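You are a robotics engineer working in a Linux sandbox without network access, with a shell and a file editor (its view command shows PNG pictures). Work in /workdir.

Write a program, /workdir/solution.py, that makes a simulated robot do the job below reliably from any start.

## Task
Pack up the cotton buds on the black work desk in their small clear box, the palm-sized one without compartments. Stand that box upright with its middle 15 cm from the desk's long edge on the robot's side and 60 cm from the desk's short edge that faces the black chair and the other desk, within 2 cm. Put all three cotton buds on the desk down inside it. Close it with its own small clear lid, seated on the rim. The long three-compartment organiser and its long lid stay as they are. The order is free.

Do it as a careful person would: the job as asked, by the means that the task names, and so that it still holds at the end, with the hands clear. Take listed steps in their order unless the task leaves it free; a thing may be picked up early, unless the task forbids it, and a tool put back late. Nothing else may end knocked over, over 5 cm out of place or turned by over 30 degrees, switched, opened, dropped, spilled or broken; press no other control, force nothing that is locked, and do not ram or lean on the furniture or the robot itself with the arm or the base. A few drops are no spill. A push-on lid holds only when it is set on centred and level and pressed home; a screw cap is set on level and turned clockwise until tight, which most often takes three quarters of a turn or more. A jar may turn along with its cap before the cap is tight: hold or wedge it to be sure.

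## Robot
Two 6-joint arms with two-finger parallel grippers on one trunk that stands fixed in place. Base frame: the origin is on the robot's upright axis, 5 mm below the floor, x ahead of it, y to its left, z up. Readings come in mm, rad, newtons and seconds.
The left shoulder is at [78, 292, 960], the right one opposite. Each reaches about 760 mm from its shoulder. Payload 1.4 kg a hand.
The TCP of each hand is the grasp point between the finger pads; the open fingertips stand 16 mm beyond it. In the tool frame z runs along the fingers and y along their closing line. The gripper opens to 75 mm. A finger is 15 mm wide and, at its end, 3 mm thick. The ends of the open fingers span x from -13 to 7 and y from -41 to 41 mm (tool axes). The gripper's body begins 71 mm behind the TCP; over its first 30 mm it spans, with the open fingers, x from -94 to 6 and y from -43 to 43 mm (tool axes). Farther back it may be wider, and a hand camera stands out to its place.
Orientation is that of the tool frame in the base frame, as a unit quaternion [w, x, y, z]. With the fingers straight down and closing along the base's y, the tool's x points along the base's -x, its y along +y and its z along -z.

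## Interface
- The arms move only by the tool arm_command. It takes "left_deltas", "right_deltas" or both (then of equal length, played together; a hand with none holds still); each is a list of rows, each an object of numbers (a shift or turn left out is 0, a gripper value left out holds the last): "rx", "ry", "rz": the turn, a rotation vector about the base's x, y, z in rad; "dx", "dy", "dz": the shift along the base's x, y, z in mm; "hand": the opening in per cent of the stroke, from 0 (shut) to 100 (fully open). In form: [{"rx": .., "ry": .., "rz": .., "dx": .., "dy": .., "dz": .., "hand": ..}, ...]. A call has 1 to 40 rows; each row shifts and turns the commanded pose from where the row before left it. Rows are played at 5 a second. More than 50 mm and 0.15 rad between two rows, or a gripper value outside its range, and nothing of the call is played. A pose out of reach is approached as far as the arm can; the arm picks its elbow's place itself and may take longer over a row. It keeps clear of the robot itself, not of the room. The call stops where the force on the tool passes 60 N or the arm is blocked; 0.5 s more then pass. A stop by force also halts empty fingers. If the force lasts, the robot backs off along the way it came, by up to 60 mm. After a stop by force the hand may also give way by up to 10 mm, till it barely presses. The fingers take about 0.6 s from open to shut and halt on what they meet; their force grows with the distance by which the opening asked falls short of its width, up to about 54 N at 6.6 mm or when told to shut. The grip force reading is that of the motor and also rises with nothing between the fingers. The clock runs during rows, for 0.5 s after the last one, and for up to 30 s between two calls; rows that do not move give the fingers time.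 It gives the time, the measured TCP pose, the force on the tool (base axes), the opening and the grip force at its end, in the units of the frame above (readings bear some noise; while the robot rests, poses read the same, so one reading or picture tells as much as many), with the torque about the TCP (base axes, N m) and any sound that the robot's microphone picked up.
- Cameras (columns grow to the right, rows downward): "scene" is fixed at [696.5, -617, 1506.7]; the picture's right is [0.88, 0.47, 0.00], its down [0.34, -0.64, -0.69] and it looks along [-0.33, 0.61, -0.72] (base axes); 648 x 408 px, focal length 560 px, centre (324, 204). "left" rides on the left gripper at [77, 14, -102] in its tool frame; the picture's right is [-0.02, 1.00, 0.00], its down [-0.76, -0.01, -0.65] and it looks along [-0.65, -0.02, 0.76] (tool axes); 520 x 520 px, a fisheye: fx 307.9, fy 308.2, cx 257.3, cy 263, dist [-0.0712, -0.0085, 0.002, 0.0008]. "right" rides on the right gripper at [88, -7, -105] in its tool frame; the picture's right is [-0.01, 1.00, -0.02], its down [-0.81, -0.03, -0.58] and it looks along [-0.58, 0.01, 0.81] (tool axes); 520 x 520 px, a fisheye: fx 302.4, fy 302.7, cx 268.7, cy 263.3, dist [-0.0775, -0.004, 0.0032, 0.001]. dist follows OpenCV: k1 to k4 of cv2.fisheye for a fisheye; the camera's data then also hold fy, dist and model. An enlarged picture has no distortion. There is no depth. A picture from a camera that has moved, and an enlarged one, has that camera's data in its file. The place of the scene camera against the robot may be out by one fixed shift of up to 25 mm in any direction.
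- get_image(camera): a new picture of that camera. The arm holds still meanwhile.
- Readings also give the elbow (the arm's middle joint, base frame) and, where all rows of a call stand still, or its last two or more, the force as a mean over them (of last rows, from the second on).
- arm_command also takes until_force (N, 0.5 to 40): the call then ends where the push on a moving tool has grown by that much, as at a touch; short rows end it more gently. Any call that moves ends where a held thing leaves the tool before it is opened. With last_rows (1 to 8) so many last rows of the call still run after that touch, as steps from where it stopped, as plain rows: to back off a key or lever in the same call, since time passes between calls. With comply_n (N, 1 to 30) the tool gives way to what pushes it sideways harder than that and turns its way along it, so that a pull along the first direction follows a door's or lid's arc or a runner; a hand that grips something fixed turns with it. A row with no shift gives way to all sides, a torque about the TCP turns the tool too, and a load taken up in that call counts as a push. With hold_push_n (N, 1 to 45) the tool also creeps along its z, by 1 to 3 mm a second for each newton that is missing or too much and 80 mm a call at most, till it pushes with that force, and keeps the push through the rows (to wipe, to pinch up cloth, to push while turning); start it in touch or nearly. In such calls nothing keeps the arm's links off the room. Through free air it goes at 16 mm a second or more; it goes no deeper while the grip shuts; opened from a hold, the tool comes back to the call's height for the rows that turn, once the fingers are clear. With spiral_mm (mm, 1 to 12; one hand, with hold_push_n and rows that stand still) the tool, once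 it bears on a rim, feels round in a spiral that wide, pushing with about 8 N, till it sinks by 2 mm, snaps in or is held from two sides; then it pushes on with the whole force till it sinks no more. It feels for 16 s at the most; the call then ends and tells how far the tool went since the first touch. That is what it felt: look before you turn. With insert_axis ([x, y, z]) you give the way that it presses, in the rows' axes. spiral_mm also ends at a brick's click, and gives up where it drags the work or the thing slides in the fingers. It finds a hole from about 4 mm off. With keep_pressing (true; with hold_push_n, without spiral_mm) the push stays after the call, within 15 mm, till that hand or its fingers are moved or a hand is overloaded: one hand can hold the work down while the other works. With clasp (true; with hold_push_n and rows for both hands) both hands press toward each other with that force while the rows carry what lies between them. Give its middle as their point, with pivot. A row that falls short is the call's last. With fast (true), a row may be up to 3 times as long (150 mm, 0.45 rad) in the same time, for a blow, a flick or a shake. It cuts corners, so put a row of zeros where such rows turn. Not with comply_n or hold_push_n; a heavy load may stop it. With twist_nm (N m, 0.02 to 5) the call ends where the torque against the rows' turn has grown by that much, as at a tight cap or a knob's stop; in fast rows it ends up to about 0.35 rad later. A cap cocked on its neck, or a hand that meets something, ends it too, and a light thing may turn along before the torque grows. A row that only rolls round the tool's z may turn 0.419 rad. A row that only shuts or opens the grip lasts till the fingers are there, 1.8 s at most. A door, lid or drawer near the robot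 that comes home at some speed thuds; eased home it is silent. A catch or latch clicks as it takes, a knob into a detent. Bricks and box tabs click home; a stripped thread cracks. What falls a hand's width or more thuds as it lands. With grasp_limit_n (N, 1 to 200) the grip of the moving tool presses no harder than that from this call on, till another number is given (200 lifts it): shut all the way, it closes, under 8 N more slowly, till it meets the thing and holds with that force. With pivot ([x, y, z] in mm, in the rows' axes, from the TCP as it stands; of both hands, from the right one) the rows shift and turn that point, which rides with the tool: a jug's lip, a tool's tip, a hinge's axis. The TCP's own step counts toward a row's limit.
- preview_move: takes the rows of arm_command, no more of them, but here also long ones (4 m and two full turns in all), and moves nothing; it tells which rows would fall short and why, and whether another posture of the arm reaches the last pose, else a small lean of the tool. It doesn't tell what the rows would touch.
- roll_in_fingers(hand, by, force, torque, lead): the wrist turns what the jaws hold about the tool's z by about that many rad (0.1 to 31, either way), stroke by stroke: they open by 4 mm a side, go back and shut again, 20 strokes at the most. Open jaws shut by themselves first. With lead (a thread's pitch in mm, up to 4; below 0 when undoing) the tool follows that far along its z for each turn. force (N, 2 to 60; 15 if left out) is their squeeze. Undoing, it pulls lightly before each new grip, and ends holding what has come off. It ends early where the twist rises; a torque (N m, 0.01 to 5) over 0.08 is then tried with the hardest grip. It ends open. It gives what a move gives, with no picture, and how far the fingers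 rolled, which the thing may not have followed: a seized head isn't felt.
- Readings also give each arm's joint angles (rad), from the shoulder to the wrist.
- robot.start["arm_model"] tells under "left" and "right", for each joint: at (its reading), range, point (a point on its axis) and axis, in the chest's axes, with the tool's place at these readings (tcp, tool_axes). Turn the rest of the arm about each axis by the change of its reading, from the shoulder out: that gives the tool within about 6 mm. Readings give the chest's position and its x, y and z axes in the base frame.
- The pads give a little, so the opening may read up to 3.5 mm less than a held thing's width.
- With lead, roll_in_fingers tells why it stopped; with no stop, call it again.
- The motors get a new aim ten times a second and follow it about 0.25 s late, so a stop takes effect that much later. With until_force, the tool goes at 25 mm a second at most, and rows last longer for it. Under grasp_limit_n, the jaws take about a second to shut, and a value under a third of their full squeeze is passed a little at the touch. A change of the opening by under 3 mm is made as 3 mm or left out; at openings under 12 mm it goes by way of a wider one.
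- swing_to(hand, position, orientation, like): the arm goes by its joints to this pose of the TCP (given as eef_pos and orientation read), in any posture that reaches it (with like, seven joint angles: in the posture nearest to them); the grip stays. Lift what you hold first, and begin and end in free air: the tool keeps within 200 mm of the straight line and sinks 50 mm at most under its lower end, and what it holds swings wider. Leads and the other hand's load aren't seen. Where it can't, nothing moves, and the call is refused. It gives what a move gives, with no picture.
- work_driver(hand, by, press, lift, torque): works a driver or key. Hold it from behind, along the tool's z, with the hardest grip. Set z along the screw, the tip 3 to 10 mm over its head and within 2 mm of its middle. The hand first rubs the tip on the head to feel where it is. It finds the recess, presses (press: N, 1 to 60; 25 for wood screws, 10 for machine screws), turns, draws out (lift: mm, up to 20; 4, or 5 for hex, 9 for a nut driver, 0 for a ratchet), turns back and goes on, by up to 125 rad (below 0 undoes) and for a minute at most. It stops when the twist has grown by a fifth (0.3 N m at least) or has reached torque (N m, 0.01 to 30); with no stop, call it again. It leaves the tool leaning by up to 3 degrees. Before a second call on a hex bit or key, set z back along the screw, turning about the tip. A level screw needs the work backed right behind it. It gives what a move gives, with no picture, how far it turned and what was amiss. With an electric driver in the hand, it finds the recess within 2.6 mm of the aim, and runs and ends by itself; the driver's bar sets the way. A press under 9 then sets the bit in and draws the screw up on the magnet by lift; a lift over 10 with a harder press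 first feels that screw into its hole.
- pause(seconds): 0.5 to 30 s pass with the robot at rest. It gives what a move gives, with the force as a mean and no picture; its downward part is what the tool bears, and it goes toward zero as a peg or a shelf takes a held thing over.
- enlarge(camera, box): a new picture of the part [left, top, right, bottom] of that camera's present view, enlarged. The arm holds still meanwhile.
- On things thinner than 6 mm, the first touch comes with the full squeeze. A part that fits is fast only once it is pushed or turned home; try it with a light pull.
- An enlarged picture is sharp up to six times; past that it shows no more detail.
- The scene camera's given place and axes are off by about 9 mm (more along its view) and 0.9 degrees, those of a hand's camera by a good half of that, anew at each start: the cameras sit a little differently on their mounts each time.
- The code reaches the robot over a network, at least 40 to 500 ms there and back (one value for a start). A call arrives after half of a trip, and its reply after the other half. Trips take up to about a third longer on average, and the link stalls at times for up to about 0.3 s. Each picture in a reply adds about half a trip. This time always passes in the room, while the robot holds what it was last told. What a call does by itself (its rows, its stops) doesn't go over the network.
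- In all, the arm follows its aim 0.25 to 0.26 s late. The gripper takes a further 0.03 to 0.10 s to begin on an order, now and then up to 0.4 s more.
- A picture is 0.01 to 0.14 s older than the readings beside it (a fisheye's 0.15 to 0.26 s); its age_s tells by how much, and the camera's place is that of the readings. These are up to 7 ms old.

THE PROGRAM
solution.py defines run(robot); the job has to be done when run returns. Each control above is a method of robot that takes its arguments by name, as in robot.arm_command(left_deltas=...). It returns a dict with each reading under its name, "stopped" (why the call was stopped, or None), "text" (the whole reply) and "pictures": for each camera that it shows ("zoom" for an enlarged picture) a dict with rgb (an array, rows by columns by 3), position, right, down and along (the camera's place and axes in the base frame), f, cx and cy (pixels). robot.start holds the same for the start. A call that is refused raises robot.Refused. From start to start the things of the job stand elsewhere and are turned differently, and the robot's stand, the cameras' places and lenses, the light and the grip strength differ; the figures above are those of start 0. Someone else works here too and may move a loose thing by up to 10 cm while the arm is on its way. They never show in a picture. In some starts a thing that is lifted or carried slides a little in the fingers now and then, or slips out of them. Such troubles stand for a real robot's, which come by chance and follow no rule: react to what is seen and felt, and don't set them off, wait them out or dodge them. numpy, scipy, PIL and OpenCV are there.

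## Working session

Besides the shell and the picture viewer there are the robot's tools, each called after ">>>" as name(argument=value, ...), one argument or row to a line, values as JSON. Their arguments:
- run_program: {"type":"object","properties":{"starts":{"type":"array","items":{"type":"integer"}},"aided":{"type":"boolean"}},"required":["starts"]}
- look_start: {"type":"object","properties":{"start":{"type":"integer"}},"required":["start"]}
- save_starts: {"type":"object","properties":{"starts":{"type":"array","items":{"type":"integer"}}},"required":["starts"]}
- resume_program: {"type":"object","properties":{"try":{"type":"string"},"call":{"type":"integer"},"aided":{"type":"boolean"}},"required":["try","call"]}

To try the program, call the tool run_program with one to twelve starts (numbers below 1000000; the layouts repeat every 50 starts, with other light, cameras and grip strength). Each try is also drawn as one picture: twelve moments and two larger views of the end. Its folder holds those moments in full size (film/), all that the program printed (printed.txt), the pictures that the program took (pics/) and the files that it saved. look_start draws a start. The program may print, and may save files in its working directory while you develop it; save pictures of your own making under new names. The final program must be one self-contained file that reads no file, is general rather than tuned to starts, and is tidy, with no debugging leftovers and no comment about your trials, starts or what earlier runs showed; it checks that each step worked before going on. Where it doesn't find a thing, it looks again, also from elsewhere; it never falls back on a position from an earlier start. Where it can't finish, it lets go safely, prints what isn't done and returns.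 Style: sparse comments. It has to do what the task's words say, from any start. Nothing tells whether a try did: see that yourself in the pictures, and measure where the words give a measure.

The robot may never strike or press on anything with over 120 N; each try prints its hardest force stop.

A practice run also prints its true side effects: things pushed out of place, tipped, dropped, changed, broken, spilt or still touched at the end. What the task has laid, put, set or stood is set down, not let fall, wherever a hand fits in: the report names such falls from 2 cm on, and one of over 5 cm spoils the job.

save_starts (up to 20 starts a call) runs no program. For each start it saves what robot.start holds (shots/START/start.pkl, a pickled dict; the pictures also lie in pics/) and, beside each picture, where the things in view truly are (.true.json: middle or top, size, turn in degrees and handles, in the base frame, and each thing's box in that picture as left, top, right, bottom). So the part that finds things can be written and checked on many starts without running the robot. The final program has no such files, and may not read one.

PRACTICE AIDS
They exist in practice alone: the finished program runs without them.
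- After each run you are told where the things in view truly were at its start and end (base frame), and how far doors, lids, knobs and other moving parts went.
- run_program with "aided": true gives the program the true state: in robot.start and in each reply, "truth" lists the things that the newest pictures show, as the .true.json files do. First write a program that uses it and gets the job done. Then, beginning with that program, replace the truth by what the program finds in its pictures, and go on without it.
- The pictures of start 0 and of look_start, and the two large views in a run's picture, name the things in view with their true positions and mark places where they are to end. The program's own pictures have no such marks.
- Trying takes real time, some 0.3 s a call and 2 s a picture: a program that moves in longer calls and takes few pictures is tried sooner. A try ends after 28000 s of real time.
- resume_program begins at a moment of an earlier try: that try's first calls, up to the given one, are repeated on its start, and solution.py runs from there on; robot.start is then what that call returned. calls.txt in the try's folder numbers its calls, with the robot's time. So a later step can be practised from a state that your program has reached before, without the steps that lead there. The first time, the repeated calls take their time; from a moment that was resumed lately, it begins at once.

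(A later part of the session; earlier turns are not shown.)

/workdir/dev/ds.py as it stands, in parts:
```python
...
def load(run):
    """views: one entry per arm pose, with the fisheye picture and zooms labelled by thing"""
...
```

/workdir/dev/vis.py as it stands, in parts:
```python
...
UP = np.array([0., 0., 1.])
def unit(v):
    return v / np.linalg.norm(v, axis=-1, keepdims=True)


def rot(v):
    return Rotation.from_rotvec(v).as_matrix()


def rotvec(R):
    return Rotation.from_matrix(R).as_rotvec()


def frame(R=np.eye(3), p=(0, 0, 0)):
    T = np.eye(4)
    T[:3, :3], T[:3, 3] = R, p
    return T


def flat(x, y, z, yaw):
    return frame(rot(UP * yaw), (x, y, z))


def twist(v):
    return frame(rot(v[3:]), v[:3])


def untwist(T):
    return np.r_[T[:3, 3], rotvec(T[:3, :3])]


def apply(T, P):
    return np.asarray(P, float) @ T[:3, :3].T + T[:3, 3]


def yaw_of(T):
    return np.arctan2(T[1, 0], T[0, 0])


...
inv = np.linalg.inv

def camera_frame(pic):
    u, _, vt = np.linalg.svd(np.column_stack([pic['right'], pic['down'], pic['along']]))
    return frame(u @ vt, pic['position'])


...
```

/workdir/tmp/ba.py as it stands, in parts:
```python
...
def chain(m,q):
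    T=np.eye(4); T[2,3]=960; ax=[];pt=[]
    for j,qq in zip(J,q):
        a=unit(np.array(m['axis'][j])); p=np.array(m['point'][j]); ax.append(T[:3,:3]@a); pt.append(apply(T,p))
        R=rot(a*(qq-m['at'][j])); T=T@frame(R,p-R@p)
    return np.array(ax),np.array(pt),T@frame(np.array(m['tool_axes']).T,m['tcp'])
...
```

```bash
cd /workdir; python3 - <<'E'
s=open('dev/vis.py').read()
i=s.index('def camera_frame')
open('dev/geo.py','w').write(s[:i].rstrip()+'\n')
open('dev/vis.py','w').write('from geo import *  #dev\n\n\n'+s[i:])
E
cat > dev/arm.py <<'E'
from vis import *  #dev


JOINTS = [0, 1, 3, 4, 5, 6]
DOWN = np.diag([-1., 1., -1.])
STROKE = 75.
TIP = np.array([6., 0., 16.])


class Belief:
    """Kalman filter over the robot's calibration errors and the places of things."""

    def __init__(self):
        self.x, self.cov, self.slots = np.zeros(0), np.zeros((0, 0)), {}

    def __getitem__(self, name):
        return self.x[self.slots[name]]

    def __contains__(self, name):
        return name in self.slots

    def set(self, name, mean, sigma):
        if name not in self.slots:
            n = len(sigma)
            self.slots[name] = np.arange(n) + len(self.x)
            self.x, self.cov = np.pad(self.x, (0, n)), np.pad(self.cov, (0, n))
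        self.fade(name, 0., sigma)
        self.x[self.slots[name]] = mean

    def fade(self, name, keep, sigma):
        k = self.slots[name]
        self.x[k] *= keep
        self.cov[k] *= keep
        self.cov[:, k] *= keep
        self.cov[k, k] += (1 - keep ** 2) * np.square(sigma)

    def update(self, names, residual, gate=np.inf):
        """Takes in residual() = 0, given in standard deviations, unless it is over gate of them off."""
        k = np.concatenate([self.slots[n] for n in names])
        prior = self.x.copy()
        for _ in range(3):
            r = residual()
            H = np.zeros((len(r), len(prior)))
            for i in k:
                self.x[i] += 1e-5
                H[:, i] = (residual() - r) / 1e-5
                self.x[i] -= 1e-5
            surprise = -r - H @ (prior - self.x)
            weight = inv(H @ self.cov @ H.T + np.eye(len(r)))
            gain = self.cov @ H.T @ weight
            self.x = prior + gain @ surprise
        self.misfit = np.sqrt(surprise @ weight @ surprise)
        if self.misfit > gate:
            self.x = prior
            return False
        rest = np.eye(len(prior)) - gain @ H
        self.cov = rest @ self.cov @ rest.T + gain @ gain.T
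        return True


class Chain:
    """Kinematics of one arm, in the frame of its readings."""

    def __init__(self, model, chest):
        self.model, self.chest = model, frame(p=chest)
        self.at = np.array(model['at'])[JOINTS]
        self.low, self.high = np.array(model['range'])[JOINTS].T
        self.side = -np.sign(model['axis'][0][2])
        _, points, tool = self.joints(np.array([0, 0, 1, 1, 1, 0]) * np.pi / 2)
        self.base, self.shoulder = points[0, :2], points[1] - np.r_[points[0, :2], 0]
        self.upper, fore = points[2, 2] - points[1, 2], points[3] - points[2]
        self.fore, self.crook = np.linalg.norm(fore), np.arctan2(fore[2], fore[0])
        self.drop = points[3, 2] - points[4, 2]
        self.wrist = apply(inv(tool), np.r_[points[3, :2], points[4, 2]])
        self.low[2] = self.crook + 0.15

    def joints(self, q):
        T, axes, points = self.chest, [], []
        for j, turn in zip(JOINTS, q - self.at):
            axis, point = unit(np.array(self.model['axis'][j])), np.array(self.model['point'][j])
            axes.append(T[:3, :3] @ axis)
            points.append(apply(T, point))
            R = rot(axis * turn)
            T = T @ frame(R, point - R @ point)
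        return np.array(axes), np.array(points), T @ frame(np.array(self.model['tool_axes']).T, self.model['tcp'])

    def forward(self, q):
        return self.joints(q)[2]

    def solve(self, T):
        """Joint angles for a tool pose, and how far (mm) the arm could still stretch there."""
        w = apply(T, self.wrist)
        bearing = np.arctan2(*(w[:2] - self.base)[::-1])
        R = rot(UP * -bearing) @ T[:3, :3]
        pitch, swing = np.arctan2(R[0, 2], R[2, 2]) % (2 * np.pi), np.arcsin(np.clip(R[1, 2], -1, 1))
        rolled = (rot((0, pitch - np.pi, 0)) @ rot((swing, 0, 0)) @ DOWN).T @ R
        r = np.linalg.norm(w[:2] - self.base) - self.shoulder[0] - self.drop * np.sin(pitch)
        z = w[2] - self.shoulder[2] - self.drop * np.cos(pitch)
        a, b = self.upper, self.fore
        bend = np.arccos(np.clip((r * r + z * z - a * a - b * b) / (2 * a * b), -1, 1))
        lean = np.arctan2(r, z) - np.arctan2(b * np.sin(bend), a + b * np.cos(bend))
        q = np.array([-self.side * bearing, lean, bend + self.crook, pitch - lean - bend - self.crook,
                      np.pi / 2 + self.side * swing, -self.side * yaw_of(rolled)])
        return q, a + b - np.hypot(r, z)

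    def reaches(self, T, spare=8., margin=0.08):
        q, slack = self.solve(T)
        return slack >= spare and np.all((q > self.low + margin) & (q < self.high - margin))

    def error_modes(self, q):
        """Tool shifts and turns due to joint offsets, sag under weight and a misplaced base."""
        axes, points, tool = self.joints(q)
        tcp, eye = tool[:3, 3], np.eye(3)
        by_joint = np.c_[np.cross(axes, tcp - points), axes].T
        loads = [(1.2, points[1:3].mean(axis=0)), (1.0, points[2:4].mean(axis=0)),
                 (1.4, apply(tool, (-40, 0, -130)))]
        torque = [sum(kg * np.cross(c - points[j], -0.01 * UP) @ axes[j] for kg, c in loads[j - 1:]) for j in (1, 2, 3)]
        tilt = np.c_[np.cross(eye[:2], tcp - points[0]), eye[:2]].T
        return np.hstack([by_joint, by_joint[:, 1:4] * torque, np.eye(6)[:, :3], tilt])


class Arm:
    """One arm with its camera. Poses are true ones unless they are called readings or aims."""

    MODE_SIGMA = [.015, .04, .03, .04, .03, .04, .003, .005, .02, 8, 8, 8, .01, .01]
    LOCAL_SIGMA = [1.5, 1.5, 1., .004, .004, .004]
    MOUNT_SIGMA = [4, 4, 10, .008, .008, .008]

    def __init__(self, robot, belief, name):
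        self.robot, self.belief, self.name = robot, belief, name
        self.chain = Chain(robot.start['arm_model'][name], robot.start['chest position'])
        self.side = self.chain.side
        self.note(robot.start)
        self.aim = self.reading
        self.lens = robot.start['pictures'][name]
        self.mount = inv(self.reading) @ camera_frame(self.lens)
        self.states = [name + ' ' + s for s in ('modes', 'local', 'mount')]
        for state, sigma in zip(self.states, (self.MODE_SIGMA, self.LOCAL_SIGMA, self.MOUNT_SIGMA)):
            belief.set(state, 0., sigma)
        self.seen_at = self.q
        for x, y in ((380, 300), (380, 0), (480, 200)):
            modes = self.chain.error_modes(self.chain.solve(frame(DOWN, (x, self.side * y, 800)))[0])
            belief.update(self.states[:1], lambda: modes[:3] @ belief[self.states[0]] / (8, 8, 4))

    def note(self, reply):
        w, x, y, z = reply[self.name + '_orientation']
        self.reading = frame(Rotation.from_quat([x, y, z, w]).as_matrix(), reply[self.name + '_eef_pos'])
        self.q = self.chain.solve(self.reading)[0]
        self.width = reply[self.name + '_grip_width']
        self.force = np.array(reply[self.name + '_contact_force'])
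        self.stopped = reply['stopped']

    def corrected(self, reading, modes=None):
        if modes is None:
            modes = self.chain.error_modes(self.chain.solve(reading)[0])
        e = modes @ self.belief[self.states[0]] + self.belief[self.states[1]]
        return frame(rot(e[3:]) @ reading[:3, :3], reading[:3, 3] + e[:3])

    def as_read(self, T):
        reading = T
        for _ in range(3):
            reading = T @ inv(self.corrected(reading)) @ reading
        return reading

    @property
    def pose(self):
        return self.corrected(self.reading)

    @property
    def eye_mount(self):
        return self.mount @ twist(self.belief[self.states[2]])

    def rows(self, aims, opening=None):
        rows = []
        for T in aims:
            step = np.r_[T[:3, 3] - self.aim[:3, 3], rotvec(T[:3, :3] @ self.aim[:3, :3].T)]
            rows.append(dict(zip(('dx', 'dy', 'dz', 'rx', 'ry', 'rz'), map(float, step))))
            self.aim = frame(rot(step[3:]) @ self.aim[:3, :3], T[:3, 3])
        if opening is not None:
            rows[0]['hand'] = float(100 * opening / STROKE)
        return rows

    def play(self, aims, opening=None, **options):
        for i in range(0, len(aims), 40):
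            rows = self.rows(aims[i:i + 40], opening)
            self.note(self.robot.arm_command(**{self.name + '_deltas': rows}, **options))
            if self.stopped:
                self.aim = self.reading
                return False
        return True

    def straight(self, aim, step=25.):
        shift, turn = aim[:3, 3] - self.aim[:3, 3], rotvec(aim[:3, :3] @ self.aim[:3, :3].T)
        n = int(max(np.linalg.norm(shift) / step, np.linalg.norm(turn) / 0.12)) + 1
        return [frame(rot(turn * k / n) @ self.aim[:3, :3], self.aim[:3, 3] + shift * k / n) for k in range(1, n + 1)]

    def curved(self, aim, step=35.):
        """Way by the joints, at heights that run evenly from start to end."""
        a, b = self.chain.solve(self.aim)[0], self.chain.solve(aim)[0]
        n = int(max(np.linalg.norm(aim[:3, 3] - self.aim[:3, 3]) / step, np.abs(b - a).max() / 0.13)) + 1
        while True:
            way = [self.chain.forward(a + (b - a) * k / n) for k in range(1, n)] + [aim.copy()]
            for k, T in enumerate(way, 1):
                T[2, 3] = self.aim[2, 3] + (aim[2, 3] - self.aim[2, 3]) * k / n
            steps = np.array([untwist(inv(A) @ B) for A, B in zip([self.aim] + way, way)])
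            if np.all(np.linalg.norm(steps.reshape(-1, 2, 3), axis=2) < (1.2 * step, 0.14)):
                return way
            n += 1 + n // 5
E
cat > dev/rec.py <<'E'


import pickle as _pickle
LOG = []
_OUT = []
def dbg(*a):
    np.set_printoptions(precision=2, suppress=True, linewidth=200)
    _OUT.append('[%d] ' % (len(LOG) - 1) + ' '.join(str(round(v, 2)) if isinstance(v, float) else str(v) for v in a))
class Rec:
    def __init__(s, robot):
        s.r = robot; s.start = robot.start; s.Refused = robot.Refused; LOG.append(('start', {}, robot.start))
    def __getattr__(s, n):
        def f(**k):
            out = getattr(s.r, n)(**k)
            LOG.append((n, k, out))
            if out.get('stopped'): dbg('STOP', out['stopped'])
            return out
        return f
def truth(name):
    for n, k, r in LOG[::-1]:
        t = [t for t in r.get('truth', []) if t['name'] == name]
        if t: return t
def run(robot):
    try: _run(Rec(robot))
    finally:
        _pickle.dump(LOG, open('log.pkl', 'wb')); open('dbg.txt', 'w').write('\n'.join(_OUT) + '\n')
E
cat > build.sh <<'E'
#!/bin/bash
# usage: build.sh part... ; development build with the call recorder
cd /workdir/dev; cat geo.py vis.py arm.py "$@" | grep -v '#dev$' | sed 's/^def run(robot)/def _run(robot)/' > ../solution.py; cat rec.py >> ../solution.py; python3 -m py_compile ../solution.py
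E
chmod +x build.sh
cat > tmp/t1.py <<'E'
import sys,time,pickle; sys.path.insert(0,'dev')
from arm import *
np.set_printoptions(precision=4,suppress=True,linewidth=220)
st=pickle.load(open('shots/1/start.pkl','rb'))
class R: start=st
b=Belief()
for h in('left','right'):
    a=Arm(R,b,h); c=a.chain; print(c.base,c.shoulder,c.upper,c.fore,c.crook,c.drop,c.wrist); print(a.q,st[h+'_joint angles'])
    rng=np.random.default_rng(0); e=[]
    for i in range(200):
        q=rng.uniform([-1,0,.5,-.5,.7,-2],[1,1.2,2,1.4,2.4,2]); T=c.forward(q); e.append(np.r_[c.solve(T)[0]-q,untwist(inv(T)@c.forward(c.solve(T)[0]))])
    print(np.percentile(np.abs(e),[50,95],axis=0))
E
python3 tmp/t1.py
```

```text
[ 60.2 299.9] [ 20.0479  -0.0106 960.    ] 263.98094232962444 252.2063639165356 0.24000619202471446 73.9290519478227 [ -44.0285    0.0019 -166.3155]
[0.4988 0.1982 1.4934 1.4448 1.5781 0.4948] [0.499, 0.199, 0.0, 1.492, 1.443, 1.578, 0.496]
[[0.0001 0.0002 0.0002 0.0001 0.0001 0.0001 0.0282 0.0257 0.0336 0.     0.0001 0.0001]
 [0.0001 0.0003 0.0004 0.0003 0.0001 0.0002 0.072  0.0842 0.0453 0.0001 0.0001 0.0001]]
[  60.2 -300.1] [ 19.986   -0.0166 960.    ] 264.0600044574976 252.21857584246254 0.23993289372889975 73.97324636000008 [ -44.0449    0.021  -166.3548]
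[0.3169 0.2809 1.543  1.3139 1.5784 0.3189] [0.316, 0.281, 0.0, 1.543, 1.312, 1.578, 0.318]
[[0.0001 0.0002 0.0002 0.     0.     0.     0.0319 0.0301 0.044  0.     0.     0.    ]
 [0.0002 0.0004 0.0005 0.0003 0.0001 0.0002 0.0931 0.0823 0.058  0.0001 0.0001 0.0001]]
```

```bash
cd /workdir; cat > dev/e4.py <<'E'


def run(robot):
    b = Belief(); a = Arm(robot, b, 'right'); l = Arm(robot, b, 'left'); c = a.chain
    l.play(l.curved(frame(DOWN, (250, 450, 1000))))
    rng = np.random.default_rng(0)
    T0 = frame(DOWN, (410, -20, 830)); q0 = c.solve(T0)[0]
    def show(tag, qc): dbg(tag, np.round((a.q - qc) * 1000, 1), 'pos', a.reading[:3, 3] - T0[:3, 3])
    def path(qa, qb, n): return [c.forward(qa + (qb - qa) * k / n) for k in range(1, n + 1)]
    a.play(a.curved(T0)); show('arrive', q0)
    d = np.array([20, -45, 40, 30, 15, 20]) / 1000
    for n, still in ((2, 0), (2, 3), (8, 0), (8, 3)):
        for k in range(4):
            a.play(path(q0, q0 + d, 2) + [c.forward(q0 + d)] + path(q0 + d, q0, n) + [T0] * still); show('ilc %d %d' % (n, still), q0)
        a.note(robot.pause(seconds=2)); show('  later', q0)
    amp = np.array([10, 28, 28, 16, 8, 12]) / 1000
    for per, n in ((1, 12), (2, 10), (1, 24)):
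        for k in range(4):
            a.play(path(q0, q0 + d * rng.choice([-1, 1], 6), 2) + [T0] * 2)
            a.play([c.forward(q0 + amp * (-1) ** i * (1 - i / n)) for i in range(n) for _ in range(per)] + [T0]); show('dither %d %d' % (per, n), q0)
    a.play(path(q0, q0 + d, 2) + [c.forward(q0 + d)] + path(q0 + d, q0, 6))
    for k in range(1, 13):
        qc = q0 - np.sign(d) * k * 0.002; a.play([c.forward(qc)]); show('creep', qc)
    a.play(a.straight(flat(0, 0, 40, 0) @ T0)); a.play(a.straight(T0, 8)); show('down', q0)
    for k in range(1, 9):
        T = flat(0, 0, -1.5 * k, 0) @ T0; a.play([T]); show('down', c.solve(T)[0])
    x, y, z, w = Rotation.from_matrix(DOWN).as_quat()
    r = robot.swing_to(hand='right', position=[410., -20., 830.], orientation=[float(v) for v in (w, x, y, z)]); a.note(r); show('swing', q0); dbg(r['text'][-300:])
    a.aim = T0
    a.play(path(q0, q0 + d, 2) + [c.forward(q0 + d)] + path(q0 + d, q0, 8)); show('ilc after swing', q0)
E
./build.sh e4.py
```

```text
(no output)
```

>>> run_program(
  starts=[1,3],
  aided=true,
)

```text
start 1: the program ran to its end; ended at 153 s after 71 calls; force stops 0; side effects: none; picture: runs/007_start1/film.png
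truly, at the start (base frame, mm): cotton bud box middle [401.0, -124.0, 768.0], turned -3.0 degrees; work desk top [652.0, 47.0, 758.0], turned -91.0 degrees; cotton bud middle [428.0, 196.0, 760.0], turned -139.0 degrees; cotton bud middle [357.0, -3.0, 760.0], turned 64.0 degrees; cotton bud middle [586.0, 70.0, 760.0], turned 91.0 degrees; cotton bud box lid middle [582.0, -150.0, 763.0], turned 29.0 degrees; nail sticker sheet middle [658.0, -317.0, 759.0], its own corners [[635.0, -363.0, 758.0], [696.0, -352.0, 758.0], [681.0, -271.0, 758.0], [620.0, -283.0, 758.0]], 100% lying open; practice tile middle [559.0, 397.0, 763.0], turned -18.0 degrees
truly, at the end (base frame, mm): cotton bud box middle [401.0, -124.0, 768.0], turned -3.0 degrees; work desk top [652.0, 47.0, 758.0], turned -91.0 degrees; cotton bud middle [428.0, 196.0, 760.0], turned -139.0 degrees; cotton bud middle [357.0, -3.0, 760.0], turned 64.0 degrees; cotton bud middle [586.0, 70.0, 760.0], turned 91.0 degrees; cotton bud box lid middle [582.0, -150.0, 763.0], turned 29.0 degrees; pink bead pouch middle [731.0, -30.0, 761.0]; silver stud pouch middle [737.0, -105.0, 761.0]; empty film wrapper middle [757.0, -164.0, 761.0], its own corners [[719.0, -150.0, 763.0], [719.0, -172.0, 758.0], [794.0, -178.0, 763.0], [796.0, -156.0, 759.0]], 87% lying open; nail sticker sheet middle [658.0, -317.0, 759.0], its own corners [[635.0, -363.0, 758.0], [696.0, -352.0, 758.0], [681.0, -271.0, 758.0], [620.0, -283.0, 758.0]], 100% lying open; practice tile middle [559.0, 397.0, 763.0], turned -18.0 degrees; sixty second key middle [616.0, 502.0, 848.0], slid to -0.0 (shut 0.0, open 2.0); black bead pouch middle [747.0, -255.0, 765.0]; thirty second key middle [617.0, 586.0, 848.0], slid to -0.0 (shut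 0.0, open 2.0); clear box lid middle [800.0, 141.0, 764.0], turned -89.0 degrees; pearl bead pouch middle [789.0, -228.0, 761.0]
truly, parts that move: sixty second key slides from 0 (shut) to 2 (open) mm: -0 at the start, -0 to -0 on the way, -0 at the end; thirty second key slides from 0 (shut) to 2 (open) mm: -0 at the start, -0 to -0 on the way, -0 at the end

start 3: the program ran to its end; ended at 176 s after 71 calls; force stops 0; side effects: none; picture: runs/007_start3/film.png
truly, at the start (base frame, mm): cotton bud box middle [480.0, -187.0, 764.0], turned 9.0 degrees; work desk top [681.0, 106.0, 754.0], turned -84.0 degrees; cotton bud middle [376.0, 126.0, 756.0], turned 128.0 degrees; cotton bud middle [468.0, -70.0, 756.0], turned 62.0 degrees; cotton bud middle [546.0, 321.0, 756.0], turned -77.0 degrees; cotton bud box lid middle [659.0, -92.0, 758.0], turned 73.0 degrees
truly, at the end (base frame, mm): cotton bud box middle [480.0, -187.0, 764.0], turned 9.0 degrees; work desk top [681.0, 106.0, 754.0], turned -84.0 degrees; cotton bud middle [376.0, 126.0, 756.0], turned 128.0 degrees; cotton bud middle [468.0, -70.0, 756.0], turned 62.0 degrees; cotton bud middle [546.0, 321.0, 756.0], turned -77.0 degrees; cotton bud box lid middle [659.0, -92.0, 758.0], turned 73.0 degrees; pink bead pouch middle [768.0, 38.0, 757.0]; silver stud pouch middle [781.0, -36.0, 757.0]; sixty second key middle [597.0, 555.0, 844.0], slid to -0.0 (shut 0.0, open 2.0); practice tile middle [574.0, 434.0, 759.0], turned 4.0 degrees; nail sticker sheet middle [726.0, -255.0, 754.0], its own corners [[708.0, -304.0, 754.0], [767.0, -286.0, 754.0], [744.0, -207.0, 754.0], [684.0, -225.0, 754.0]], 100% lying open; thirty second key middle [588.0, 638.0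, 844.0], slid to -0.0 (shut 0.0, open 2.0); empty film wrapper middle [808.0, -92.0, 756.0], its own corners [[769.0, -83.0, 759.0], [771.0, -104.0, 754.0], [846.0, -103.0, 759.0], [845.0, -80.0, 755.0]], 87% lying open; black bead pouch middle [808.0, -184.0, 761.0]; nail lamp middle [626.0, 600.0, 798.0], turned -84.0 degrees
truly, parts that move: sixty second key slides from 0 (shut) to 2 (open) mm: -0 at the start, -0 to -0 on the way, -0 at the end; thirty second key slides from 0 (shut) to 2 (open) mm: -0 at the start, -0 to -0 on the way, -0 at the end
```

```bash
cd /workdir; paste <(cut -c1-95 runs/007_start1/dbg.txt) <(sed 's/^[^[]*\[[0-9]*\][^[]*//' runs/007_start3/dbg.txt | cut -c1-75) | tr -s ' '
```

```text
[2] arrive [ -4.2 -12.5 9.6 -2.7 -1. -4.2] pos [ 0.7 -1.8 3.2]	[ 0. -5.9 -1.3 1. -5.4 -5.9] pos [0.2 1. 3. ]
[3] ilc 2 0 [ 2.9 -8.6 0.5 3.7 0.7 2.9] pos [-0.7 1.1 3.7]	[ 7.5 -14.8 12.7 -2.9 3.5 1.5] pos [-2.6 1.6 3.4]
[4] ilc 2 0 [ 4. -14. 7.7 -2.6 1.4 6. ] pos [-0.8 1.6 4.2]	[ 8.1 -4.4 -10.1 12. 6.8 6.1] pos [-1.2 2.5 4.3]
[5] ilc 2 0 [ 3.2 -14.9 5.4 0.6 1.4 3.2] pos [-0.6 1.2 5.2]	[ 4. -4.7 -9.3 14.2 7.2 4. ] pos [-0.6 0.5 4.3]
[6] ilc 2 0 [ 4.4 -14.8 10.5 -1.7 1.9 4.4] pos [-1.6 1.1 4. ]	[ 3. -7.5 0.1 3.7 5.1 3. ] pos [-0.3 0.5 3.2]
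[7] later [ 3.7 -16.7 13.5 -4. 0.2 3.7] pos [-1.6 1. 4.1]	[ 3. -7. -1.7 5. 5.1 3. ] pos [-0.2 0.6 3.4]
[8] ilc 2 3 [ 5.8 -15.1 7.3 1.8 1.9 5.8] pos [-1.9 1.7 4.9]	[ 5.5 -7.3 -1.6 9.1 7.2 5.5] pos [-1.5 0.7 3.6]
[9] ilc 2 3 [ 5.3 -14.1 11.4 -3.4 1.9 -0.7] pos [-1.8 1.2 3.4]	[ 6.2 -11.1 3.2 6.6 8.4 6.2] pos [-1.8 0.7 4.1]
[10] ilc 2 3 [ 5.4 -16.6 15.4 -3. 7.9 1.4] pos [-2. 0. 3.5]	[ 4.7 -5.4 -7.3 8.6 7.9 4.7] pos [0. 1.2 4. ]
[11] ilc 2 3 [ 4.7 -13.9 10.4 -1.9 6.3 0.7] pos [-1.3 0.4 3.5]	[ 7. -11.5 8.8 -0.2 9.5 7. ] pos [-1.8 0.9 2.8]
[12] later [ 4.7 -13.9 10.4 -1.9 6.3 0.7] pos [-1.3 0.4 3.5]	[ 6.8 -11.8 9.3 -0.5 9.5 6.8] pos [-1.8 0.8 2.8]
[13] ilc 8 0 [ 0.9 -13.3 10.8 -4.7 0.2 -1.1] pos [-0.4 0.1 3.2]	[ 5.4 -7.2 0.2 -2.7 7. 1.4] pos [0.4 1.9 2.8]
[14] ilc 8 0 [ 4.9 -10.6 4.1 4.4 4. 4.9] pos [-1.7 0.9 3.7]	[ 4.9 -9.7 3.5 2.1 7.9 6.9] pos [-0.8 0.8 3.3]
[15] ilc 8 0 [ 3.3 -11.5 3.1 6.4 4. 7.3] pos [-1.3 0.4 4.4]	[ 4.5 -3.9 -5.4 12.4 7.7 4.6] pos [-1.3 0.2 3.1]
[16] ilc 8 0 [ 5.5 -9.1 8.8 -6.6 7.5 7.5] pos [-0.6 1.4 1.6]	[ 5.1 -3.2 -8. 14.3 7.7 7.1] pos [-1.3 0.6 3.4]
[17] later [ 5.6 -9.6 9.4 -6.7 7.5 7.6] pos [-0.7 1.4 1.7]	[ 5.2 -2.9 -8.6 14.5 7.7 7.2] pos [-1.3 0.7 3.4]
[18] ilc 8 3 [ 7.6 -11.8 7.1 2.1 6.8 3.6] pos [-2.3 1.3 3.4]	[ 7.2 -4.6 -7.7 8.1 7.9 9.2] pos [-0.6 2.3 3.7]
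[19] ilc 8 3 [ 9. -17.1 12.9 -0.3 10.7 5. ] pos [-2.6 1.1 4.3]	[ 6.4 -13.6 5.8 5.3 6.8 10.4] pos [-2.1 1.1 4.6]
[20] ilc 8 3 [ 5.5 -13.2 3.5 2.1 3. 3.5] pos [-1.1 1.8 4.9]	[ 4.8 -15.1 5.5 3.2 4.7 8.8] pos [-1.2 1.2 5.3]
[21] ilc 8 3 [ 7.8 -13.5 7.2 4.9 8.4 1.8] pos [-2.6 0.8 4.2]	[ 4.9 -5.9 -3.8 13.2 4.9 2.9] pos [-2. 0.4 3.7]
[22] later [ 7.8 -13.5 7.2 4.9 8.4 1.8] pos [-2.6 0.8 4.2]	[ 4.9 -5.9 -3.8 13.2 4.9 2.9] pos [-2. 0.4 3.7]
[24] dither 1 12 [ 0.8 -8.2 5.6 -0.7 2.3 -1.2] pos [-0.3 -0.3 2.2]	[ 3.7 1.5 -3.5 2.7 4.4 -4.3] pos [-0.5 0.6 0.1]
[26] dither 1 12 [ 1.5 -7.2 7.7 3.4 2.1 -0.5] pos [-1.9 -1. 1.5]	[ 2.8 4. 0.9 3. 4.2 -3.2] pos [-1.6 -0.6 -1.9]
[28] dither 1 12 [ 1.4 -7.3 11.6 -4.8 2.8 -2.6] pos [-1.1 -0.7 0.4]	[ 1.8 -0.9 8.1 -4.9 3.3 -4.2] pos [-1. -0.6 -1.6]
[30] dither 1 12 [ 0.5 -10.4 15.7 -7. 1.2 -1.5] pos [-1.2 -0.9 0.8]	[ 0.2 -2.1 3.1 4.1 3.7 -5.8] pos [-1. -1.6 0.3]
[32] dither 2 10 [ 0.9 -10.3 13.1 -1.6 1.6 -5.1] pos [-1.7 -1.3 1.5]	[ 2.9 -4.6 16.7 -7.4 6.5 -1.1] pos [-2.1 -1.3 -2. ]
[34] dither 2 10 [-2.7 -4.9 20.3 -3.7 -0.9 -0.7] pos [-2.8 -3.3 -2.3]	[ 2. -1.4 12. -5.9 6.5 -4. ] pos [-1.4 -1.4 -2.3]
[36] dither 2 10 [ 0.5 -8.3 15.1 -5.6 1.6 -1.5] pos [-1.5 -1.2 0.1]	[ 0.7 -6.2 11.3 -4.8 7.2 -1.3] pos [-0.5 -1.5 -0.1]
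[38] dither 2 10 [ 1.9 -4.8 10.9 -1. 3.7 -4. ] pos [-2. -1.3 -0.4]	[ 0.8 -5. 12.5 -2.9 6.5 -5.2] pos [-1.4 -2.1 -0.8]
[40] dither 1 24 [ 1.8 -8.5 12.1 -0.9 0.5 1.8] pos [-2.2 -0.6 1. ]	[ 1.7 -2.5 2. -2.1 6.7 -0.4] pos [ 0.4 -0.2 0.4]
[42] dither 1 24 [ 3.2 -5.4 4.9 0. 2.8 -0.8] pos [-1.2 0.3 1.2]	[ 3.8 -5. 12.2 -7. 7.2 -2.2] pos [-1.3 -0.4 -0.9]
[44] dither 1 24 [3.1 0.8 1. 2.2 2.1 3.1] pos [-1.4 0.4 -0.5]	[ 3.9 1.5 4.9 -1.7 6.5 -2.1] pos [-1.4 -0.3 -1.9]
[46] dither 1 24 [5. 3.6 1.2 1.9 2.5 3. ] pos [-2.2 0.8 -1.8]	[ 4.3 4.6 -4.9 5. 6.5 0.3] pos [-0.9 0.4 -0.9]
[48] creep [10.3 -7.5 3.6 -1.8 5.1 14.3] pos [-1.1 3.7 1.8]	[10.1 -1.6 -6.6 11.2 13.6 10.1] pos [-1. 1.7 1.7]
[49] creep [ 10.3 -10.5 8.6 -0.6 8.7 14.3] pos [-0.8 2.4 1.5]	[ 7.8 -0.4 -12.1 9.5 11.4 3.7] pos [1.9 1.9 1.9]
[50] creep [11.8 -9.4 5. 2.8 9.1 15.7] pos [-0.1 2.9 1.5]	[ 9. -3.1 -8.4 10.5 13.4 7. ] pos [2. 1.6 1.8]
[51] creep [ 11.7 -12.5 7.1 4.2 12.2 15.7] pos [0.8 2.1 1.9]	[ 8.5 -1.5 -6.1 1.9 12.9 8.4] pos [ 4.1 2.2 -0.1]
[52] creep [ 10.1 -11.1 3.6 3.6 7.6 6.1] pos [2.6 2.2 1.7]	[10. -4.2 -1.9 2.4 14.9 9.9] pos [ 4.1 1.9 -0.3]
[53] creep [ 9.4 -7.4 -5. 6.5 7.5 5.4] pos [4.8 2.6 1.6]	[ 9.5 -6.2 2.2 -4.5 14.2 3.5] pos [ 5.8 1.9 -1. ]
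[54] creep [ 10. -10.2 -1.1 5.7 10.6 8. ] pos [5.5 2.1 1.4]	[10.7 -5.4 0.4 1.3 16.7 6.7] pos [ 5.9 1.5 -1.3]
[55] creep [ 10.5 -10.6 -1.3 10. 11.4 8.5] pos [5.7 1.6 1.3]	[12.3 -3.9 -4.8 5.3 19.8 8.3] pos [ 7. 1.8 -1.2]
[56] creep [ 9.9 -11.9 5. -3.6 8.6 10. ] pos [ 8. 2.7 -0.3]	[ 9.2 -6.9 3.7 -5.5 14.7 9.2] pos [ 8.9 1.7 -2.4]
[57] creep [ 12.6 -15.5 9.4 -4. 11.8 12.7] pos [ 8. 2.9 -0.2]	[ 9.1 -7.4 4.1 -2.3 18.3 11.1] pos [ 9.6 0.7 -2.7]
[58] creep [ 13.6 -15.4 9.7 -0.8 12.6 13.7] pos [ 8.1 2.6 -0.7]	[11. -9. 5.3 0.1 20.3 13. ] pos [ 9.7 0.7 -2.7]
[59] creep [12.2 -8.4 -1.2 5. 14.5 12.3] pos [10.3 2.1 -1.7]	[ 7.2 -8.3 3.9 -6.1 8.9 3.5] pos [12.2 1.4 -3. ]
[61] down [ 3.3 -14.3 -2.1 4.1 -3.5 1.3] pos [-0.1 2.5 6.8]	[ 2.1 -3.5 -13.3 8. 1.4 -5.9] pos [1.4 1.6 4.6]
[62] down [ 3. -16.6 3.5 0.9 -3.5 1. ] pos [-0.4 2.1 5. ]	[ 3.3 -5.8 -13.1 8.4 2.5 -4.7] pos [1.3 2. 4. ]
[63] down [ 3.5 -12.7 -4. 7.1 -3. 1.5] pos [-0.4 2.3 3.6]	[ 3.1 -7.5 -7.1 4.1 2.5 -4.9] pos [1. 1.7 1.8]
[64] down [ 3. -13.2 -4.1 7.8 -3. 1. ] pos [-0.3 2.1 2.4]	[ 2.8 -8.5 -9.7 7.7 2.5 -5.2] pos [1.1 1.6 1.4]
[65] down [ 2.6 -14.1 -5.6 7.4 -3.5 0.6] pos [0.3 2.4 1.6]	[ 2.2 -10.8 -10.5 8. 2. -5.8] pos [1.6 1.7 1.1]
[66] down [ 3. -15.2 -5.3 8.1 -3.5 1.1] pos [0.1 2.5 0.5]	[ 2.8 -11.3 -6.8 4.8 2. -5.2] pos [ 1.3 1.8 -1.1]
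[67] down [ 2.6 -11.8 -7. 12. -2.6 2.6] pos [-0.4 1.8 -2. ]	[ 2.5 -7.5 -9.6 8.2 1.4 -5.5] pos [ 0.9 1.5 -3.5]
[68] down [ 2.8 -10.9 -10.9 12.3 -3. 2.8] pos [ 0.3 2.5 -3. ]	[ 3.3 -9.4 -7.4 4.8 3.7 -4.7] pos [ 1.3 1.8 -4.8]
[69] down [ 3.2 -11.2 -8.7 10.4 -3. 1.2] pos [ 0.1 2.5 -4.9]	[ 2.7 -10.4 -2.8 2.8 2.5 -5.3] pos [ 0.8 1.3 -6.9]
[70] swing [ 0.5 0.8 1.2 2.9 -3.5 0.5] pos [-1.4 0. -0.4]	[ 2.7 -2.2 18.6 -9.6 2.6 -5.3] pos [-2.7 -1.2 -3.4]
[70] 7, -0.5]	
right_wrist_torque: [0.06, -0.01, -0.01]	right_wrist_torque: [0.03, -0.05, 0.06]
right_grip_width: 75.0	right_grip_width: 75.0
right_gripper_force: 0.0	right_gripper_force: 0.0
right_joint angles: [0.618, 0.949, 0.0, 1.035, 1.161, 1.567, 0.62]	right_joint angles: [0.62, 0.951, 0.0, 1.045, 1.154, 1.573, 0.613]
right_elbow: [251.0, -164.1, 1114.0]	right_elbow: [251.1, -162.9, 1112.9]
chest position: [0.2, -0.1, 960.0]	chest position: [-0.0, -0.0, 959.9]
chest axes: [[1.0, 0.0, 0.0], [0.0, 1.0, 0.0], [0.0, 0.0, 1.0]]	chest axes: [[1.0, 0.0, 0.0], [0.0, 1.0, 0.0], [0.0, 0.0, 1.0]]
[71] ilc after swing [ 4. -10.9 1.9 4.1 3.5 8. ] pos [-0.9 1.2 4.3]	[ 2.4 -11.6 3. 9.7 1.6 6.4] pos [-1.9 -0.1 4.6]
```

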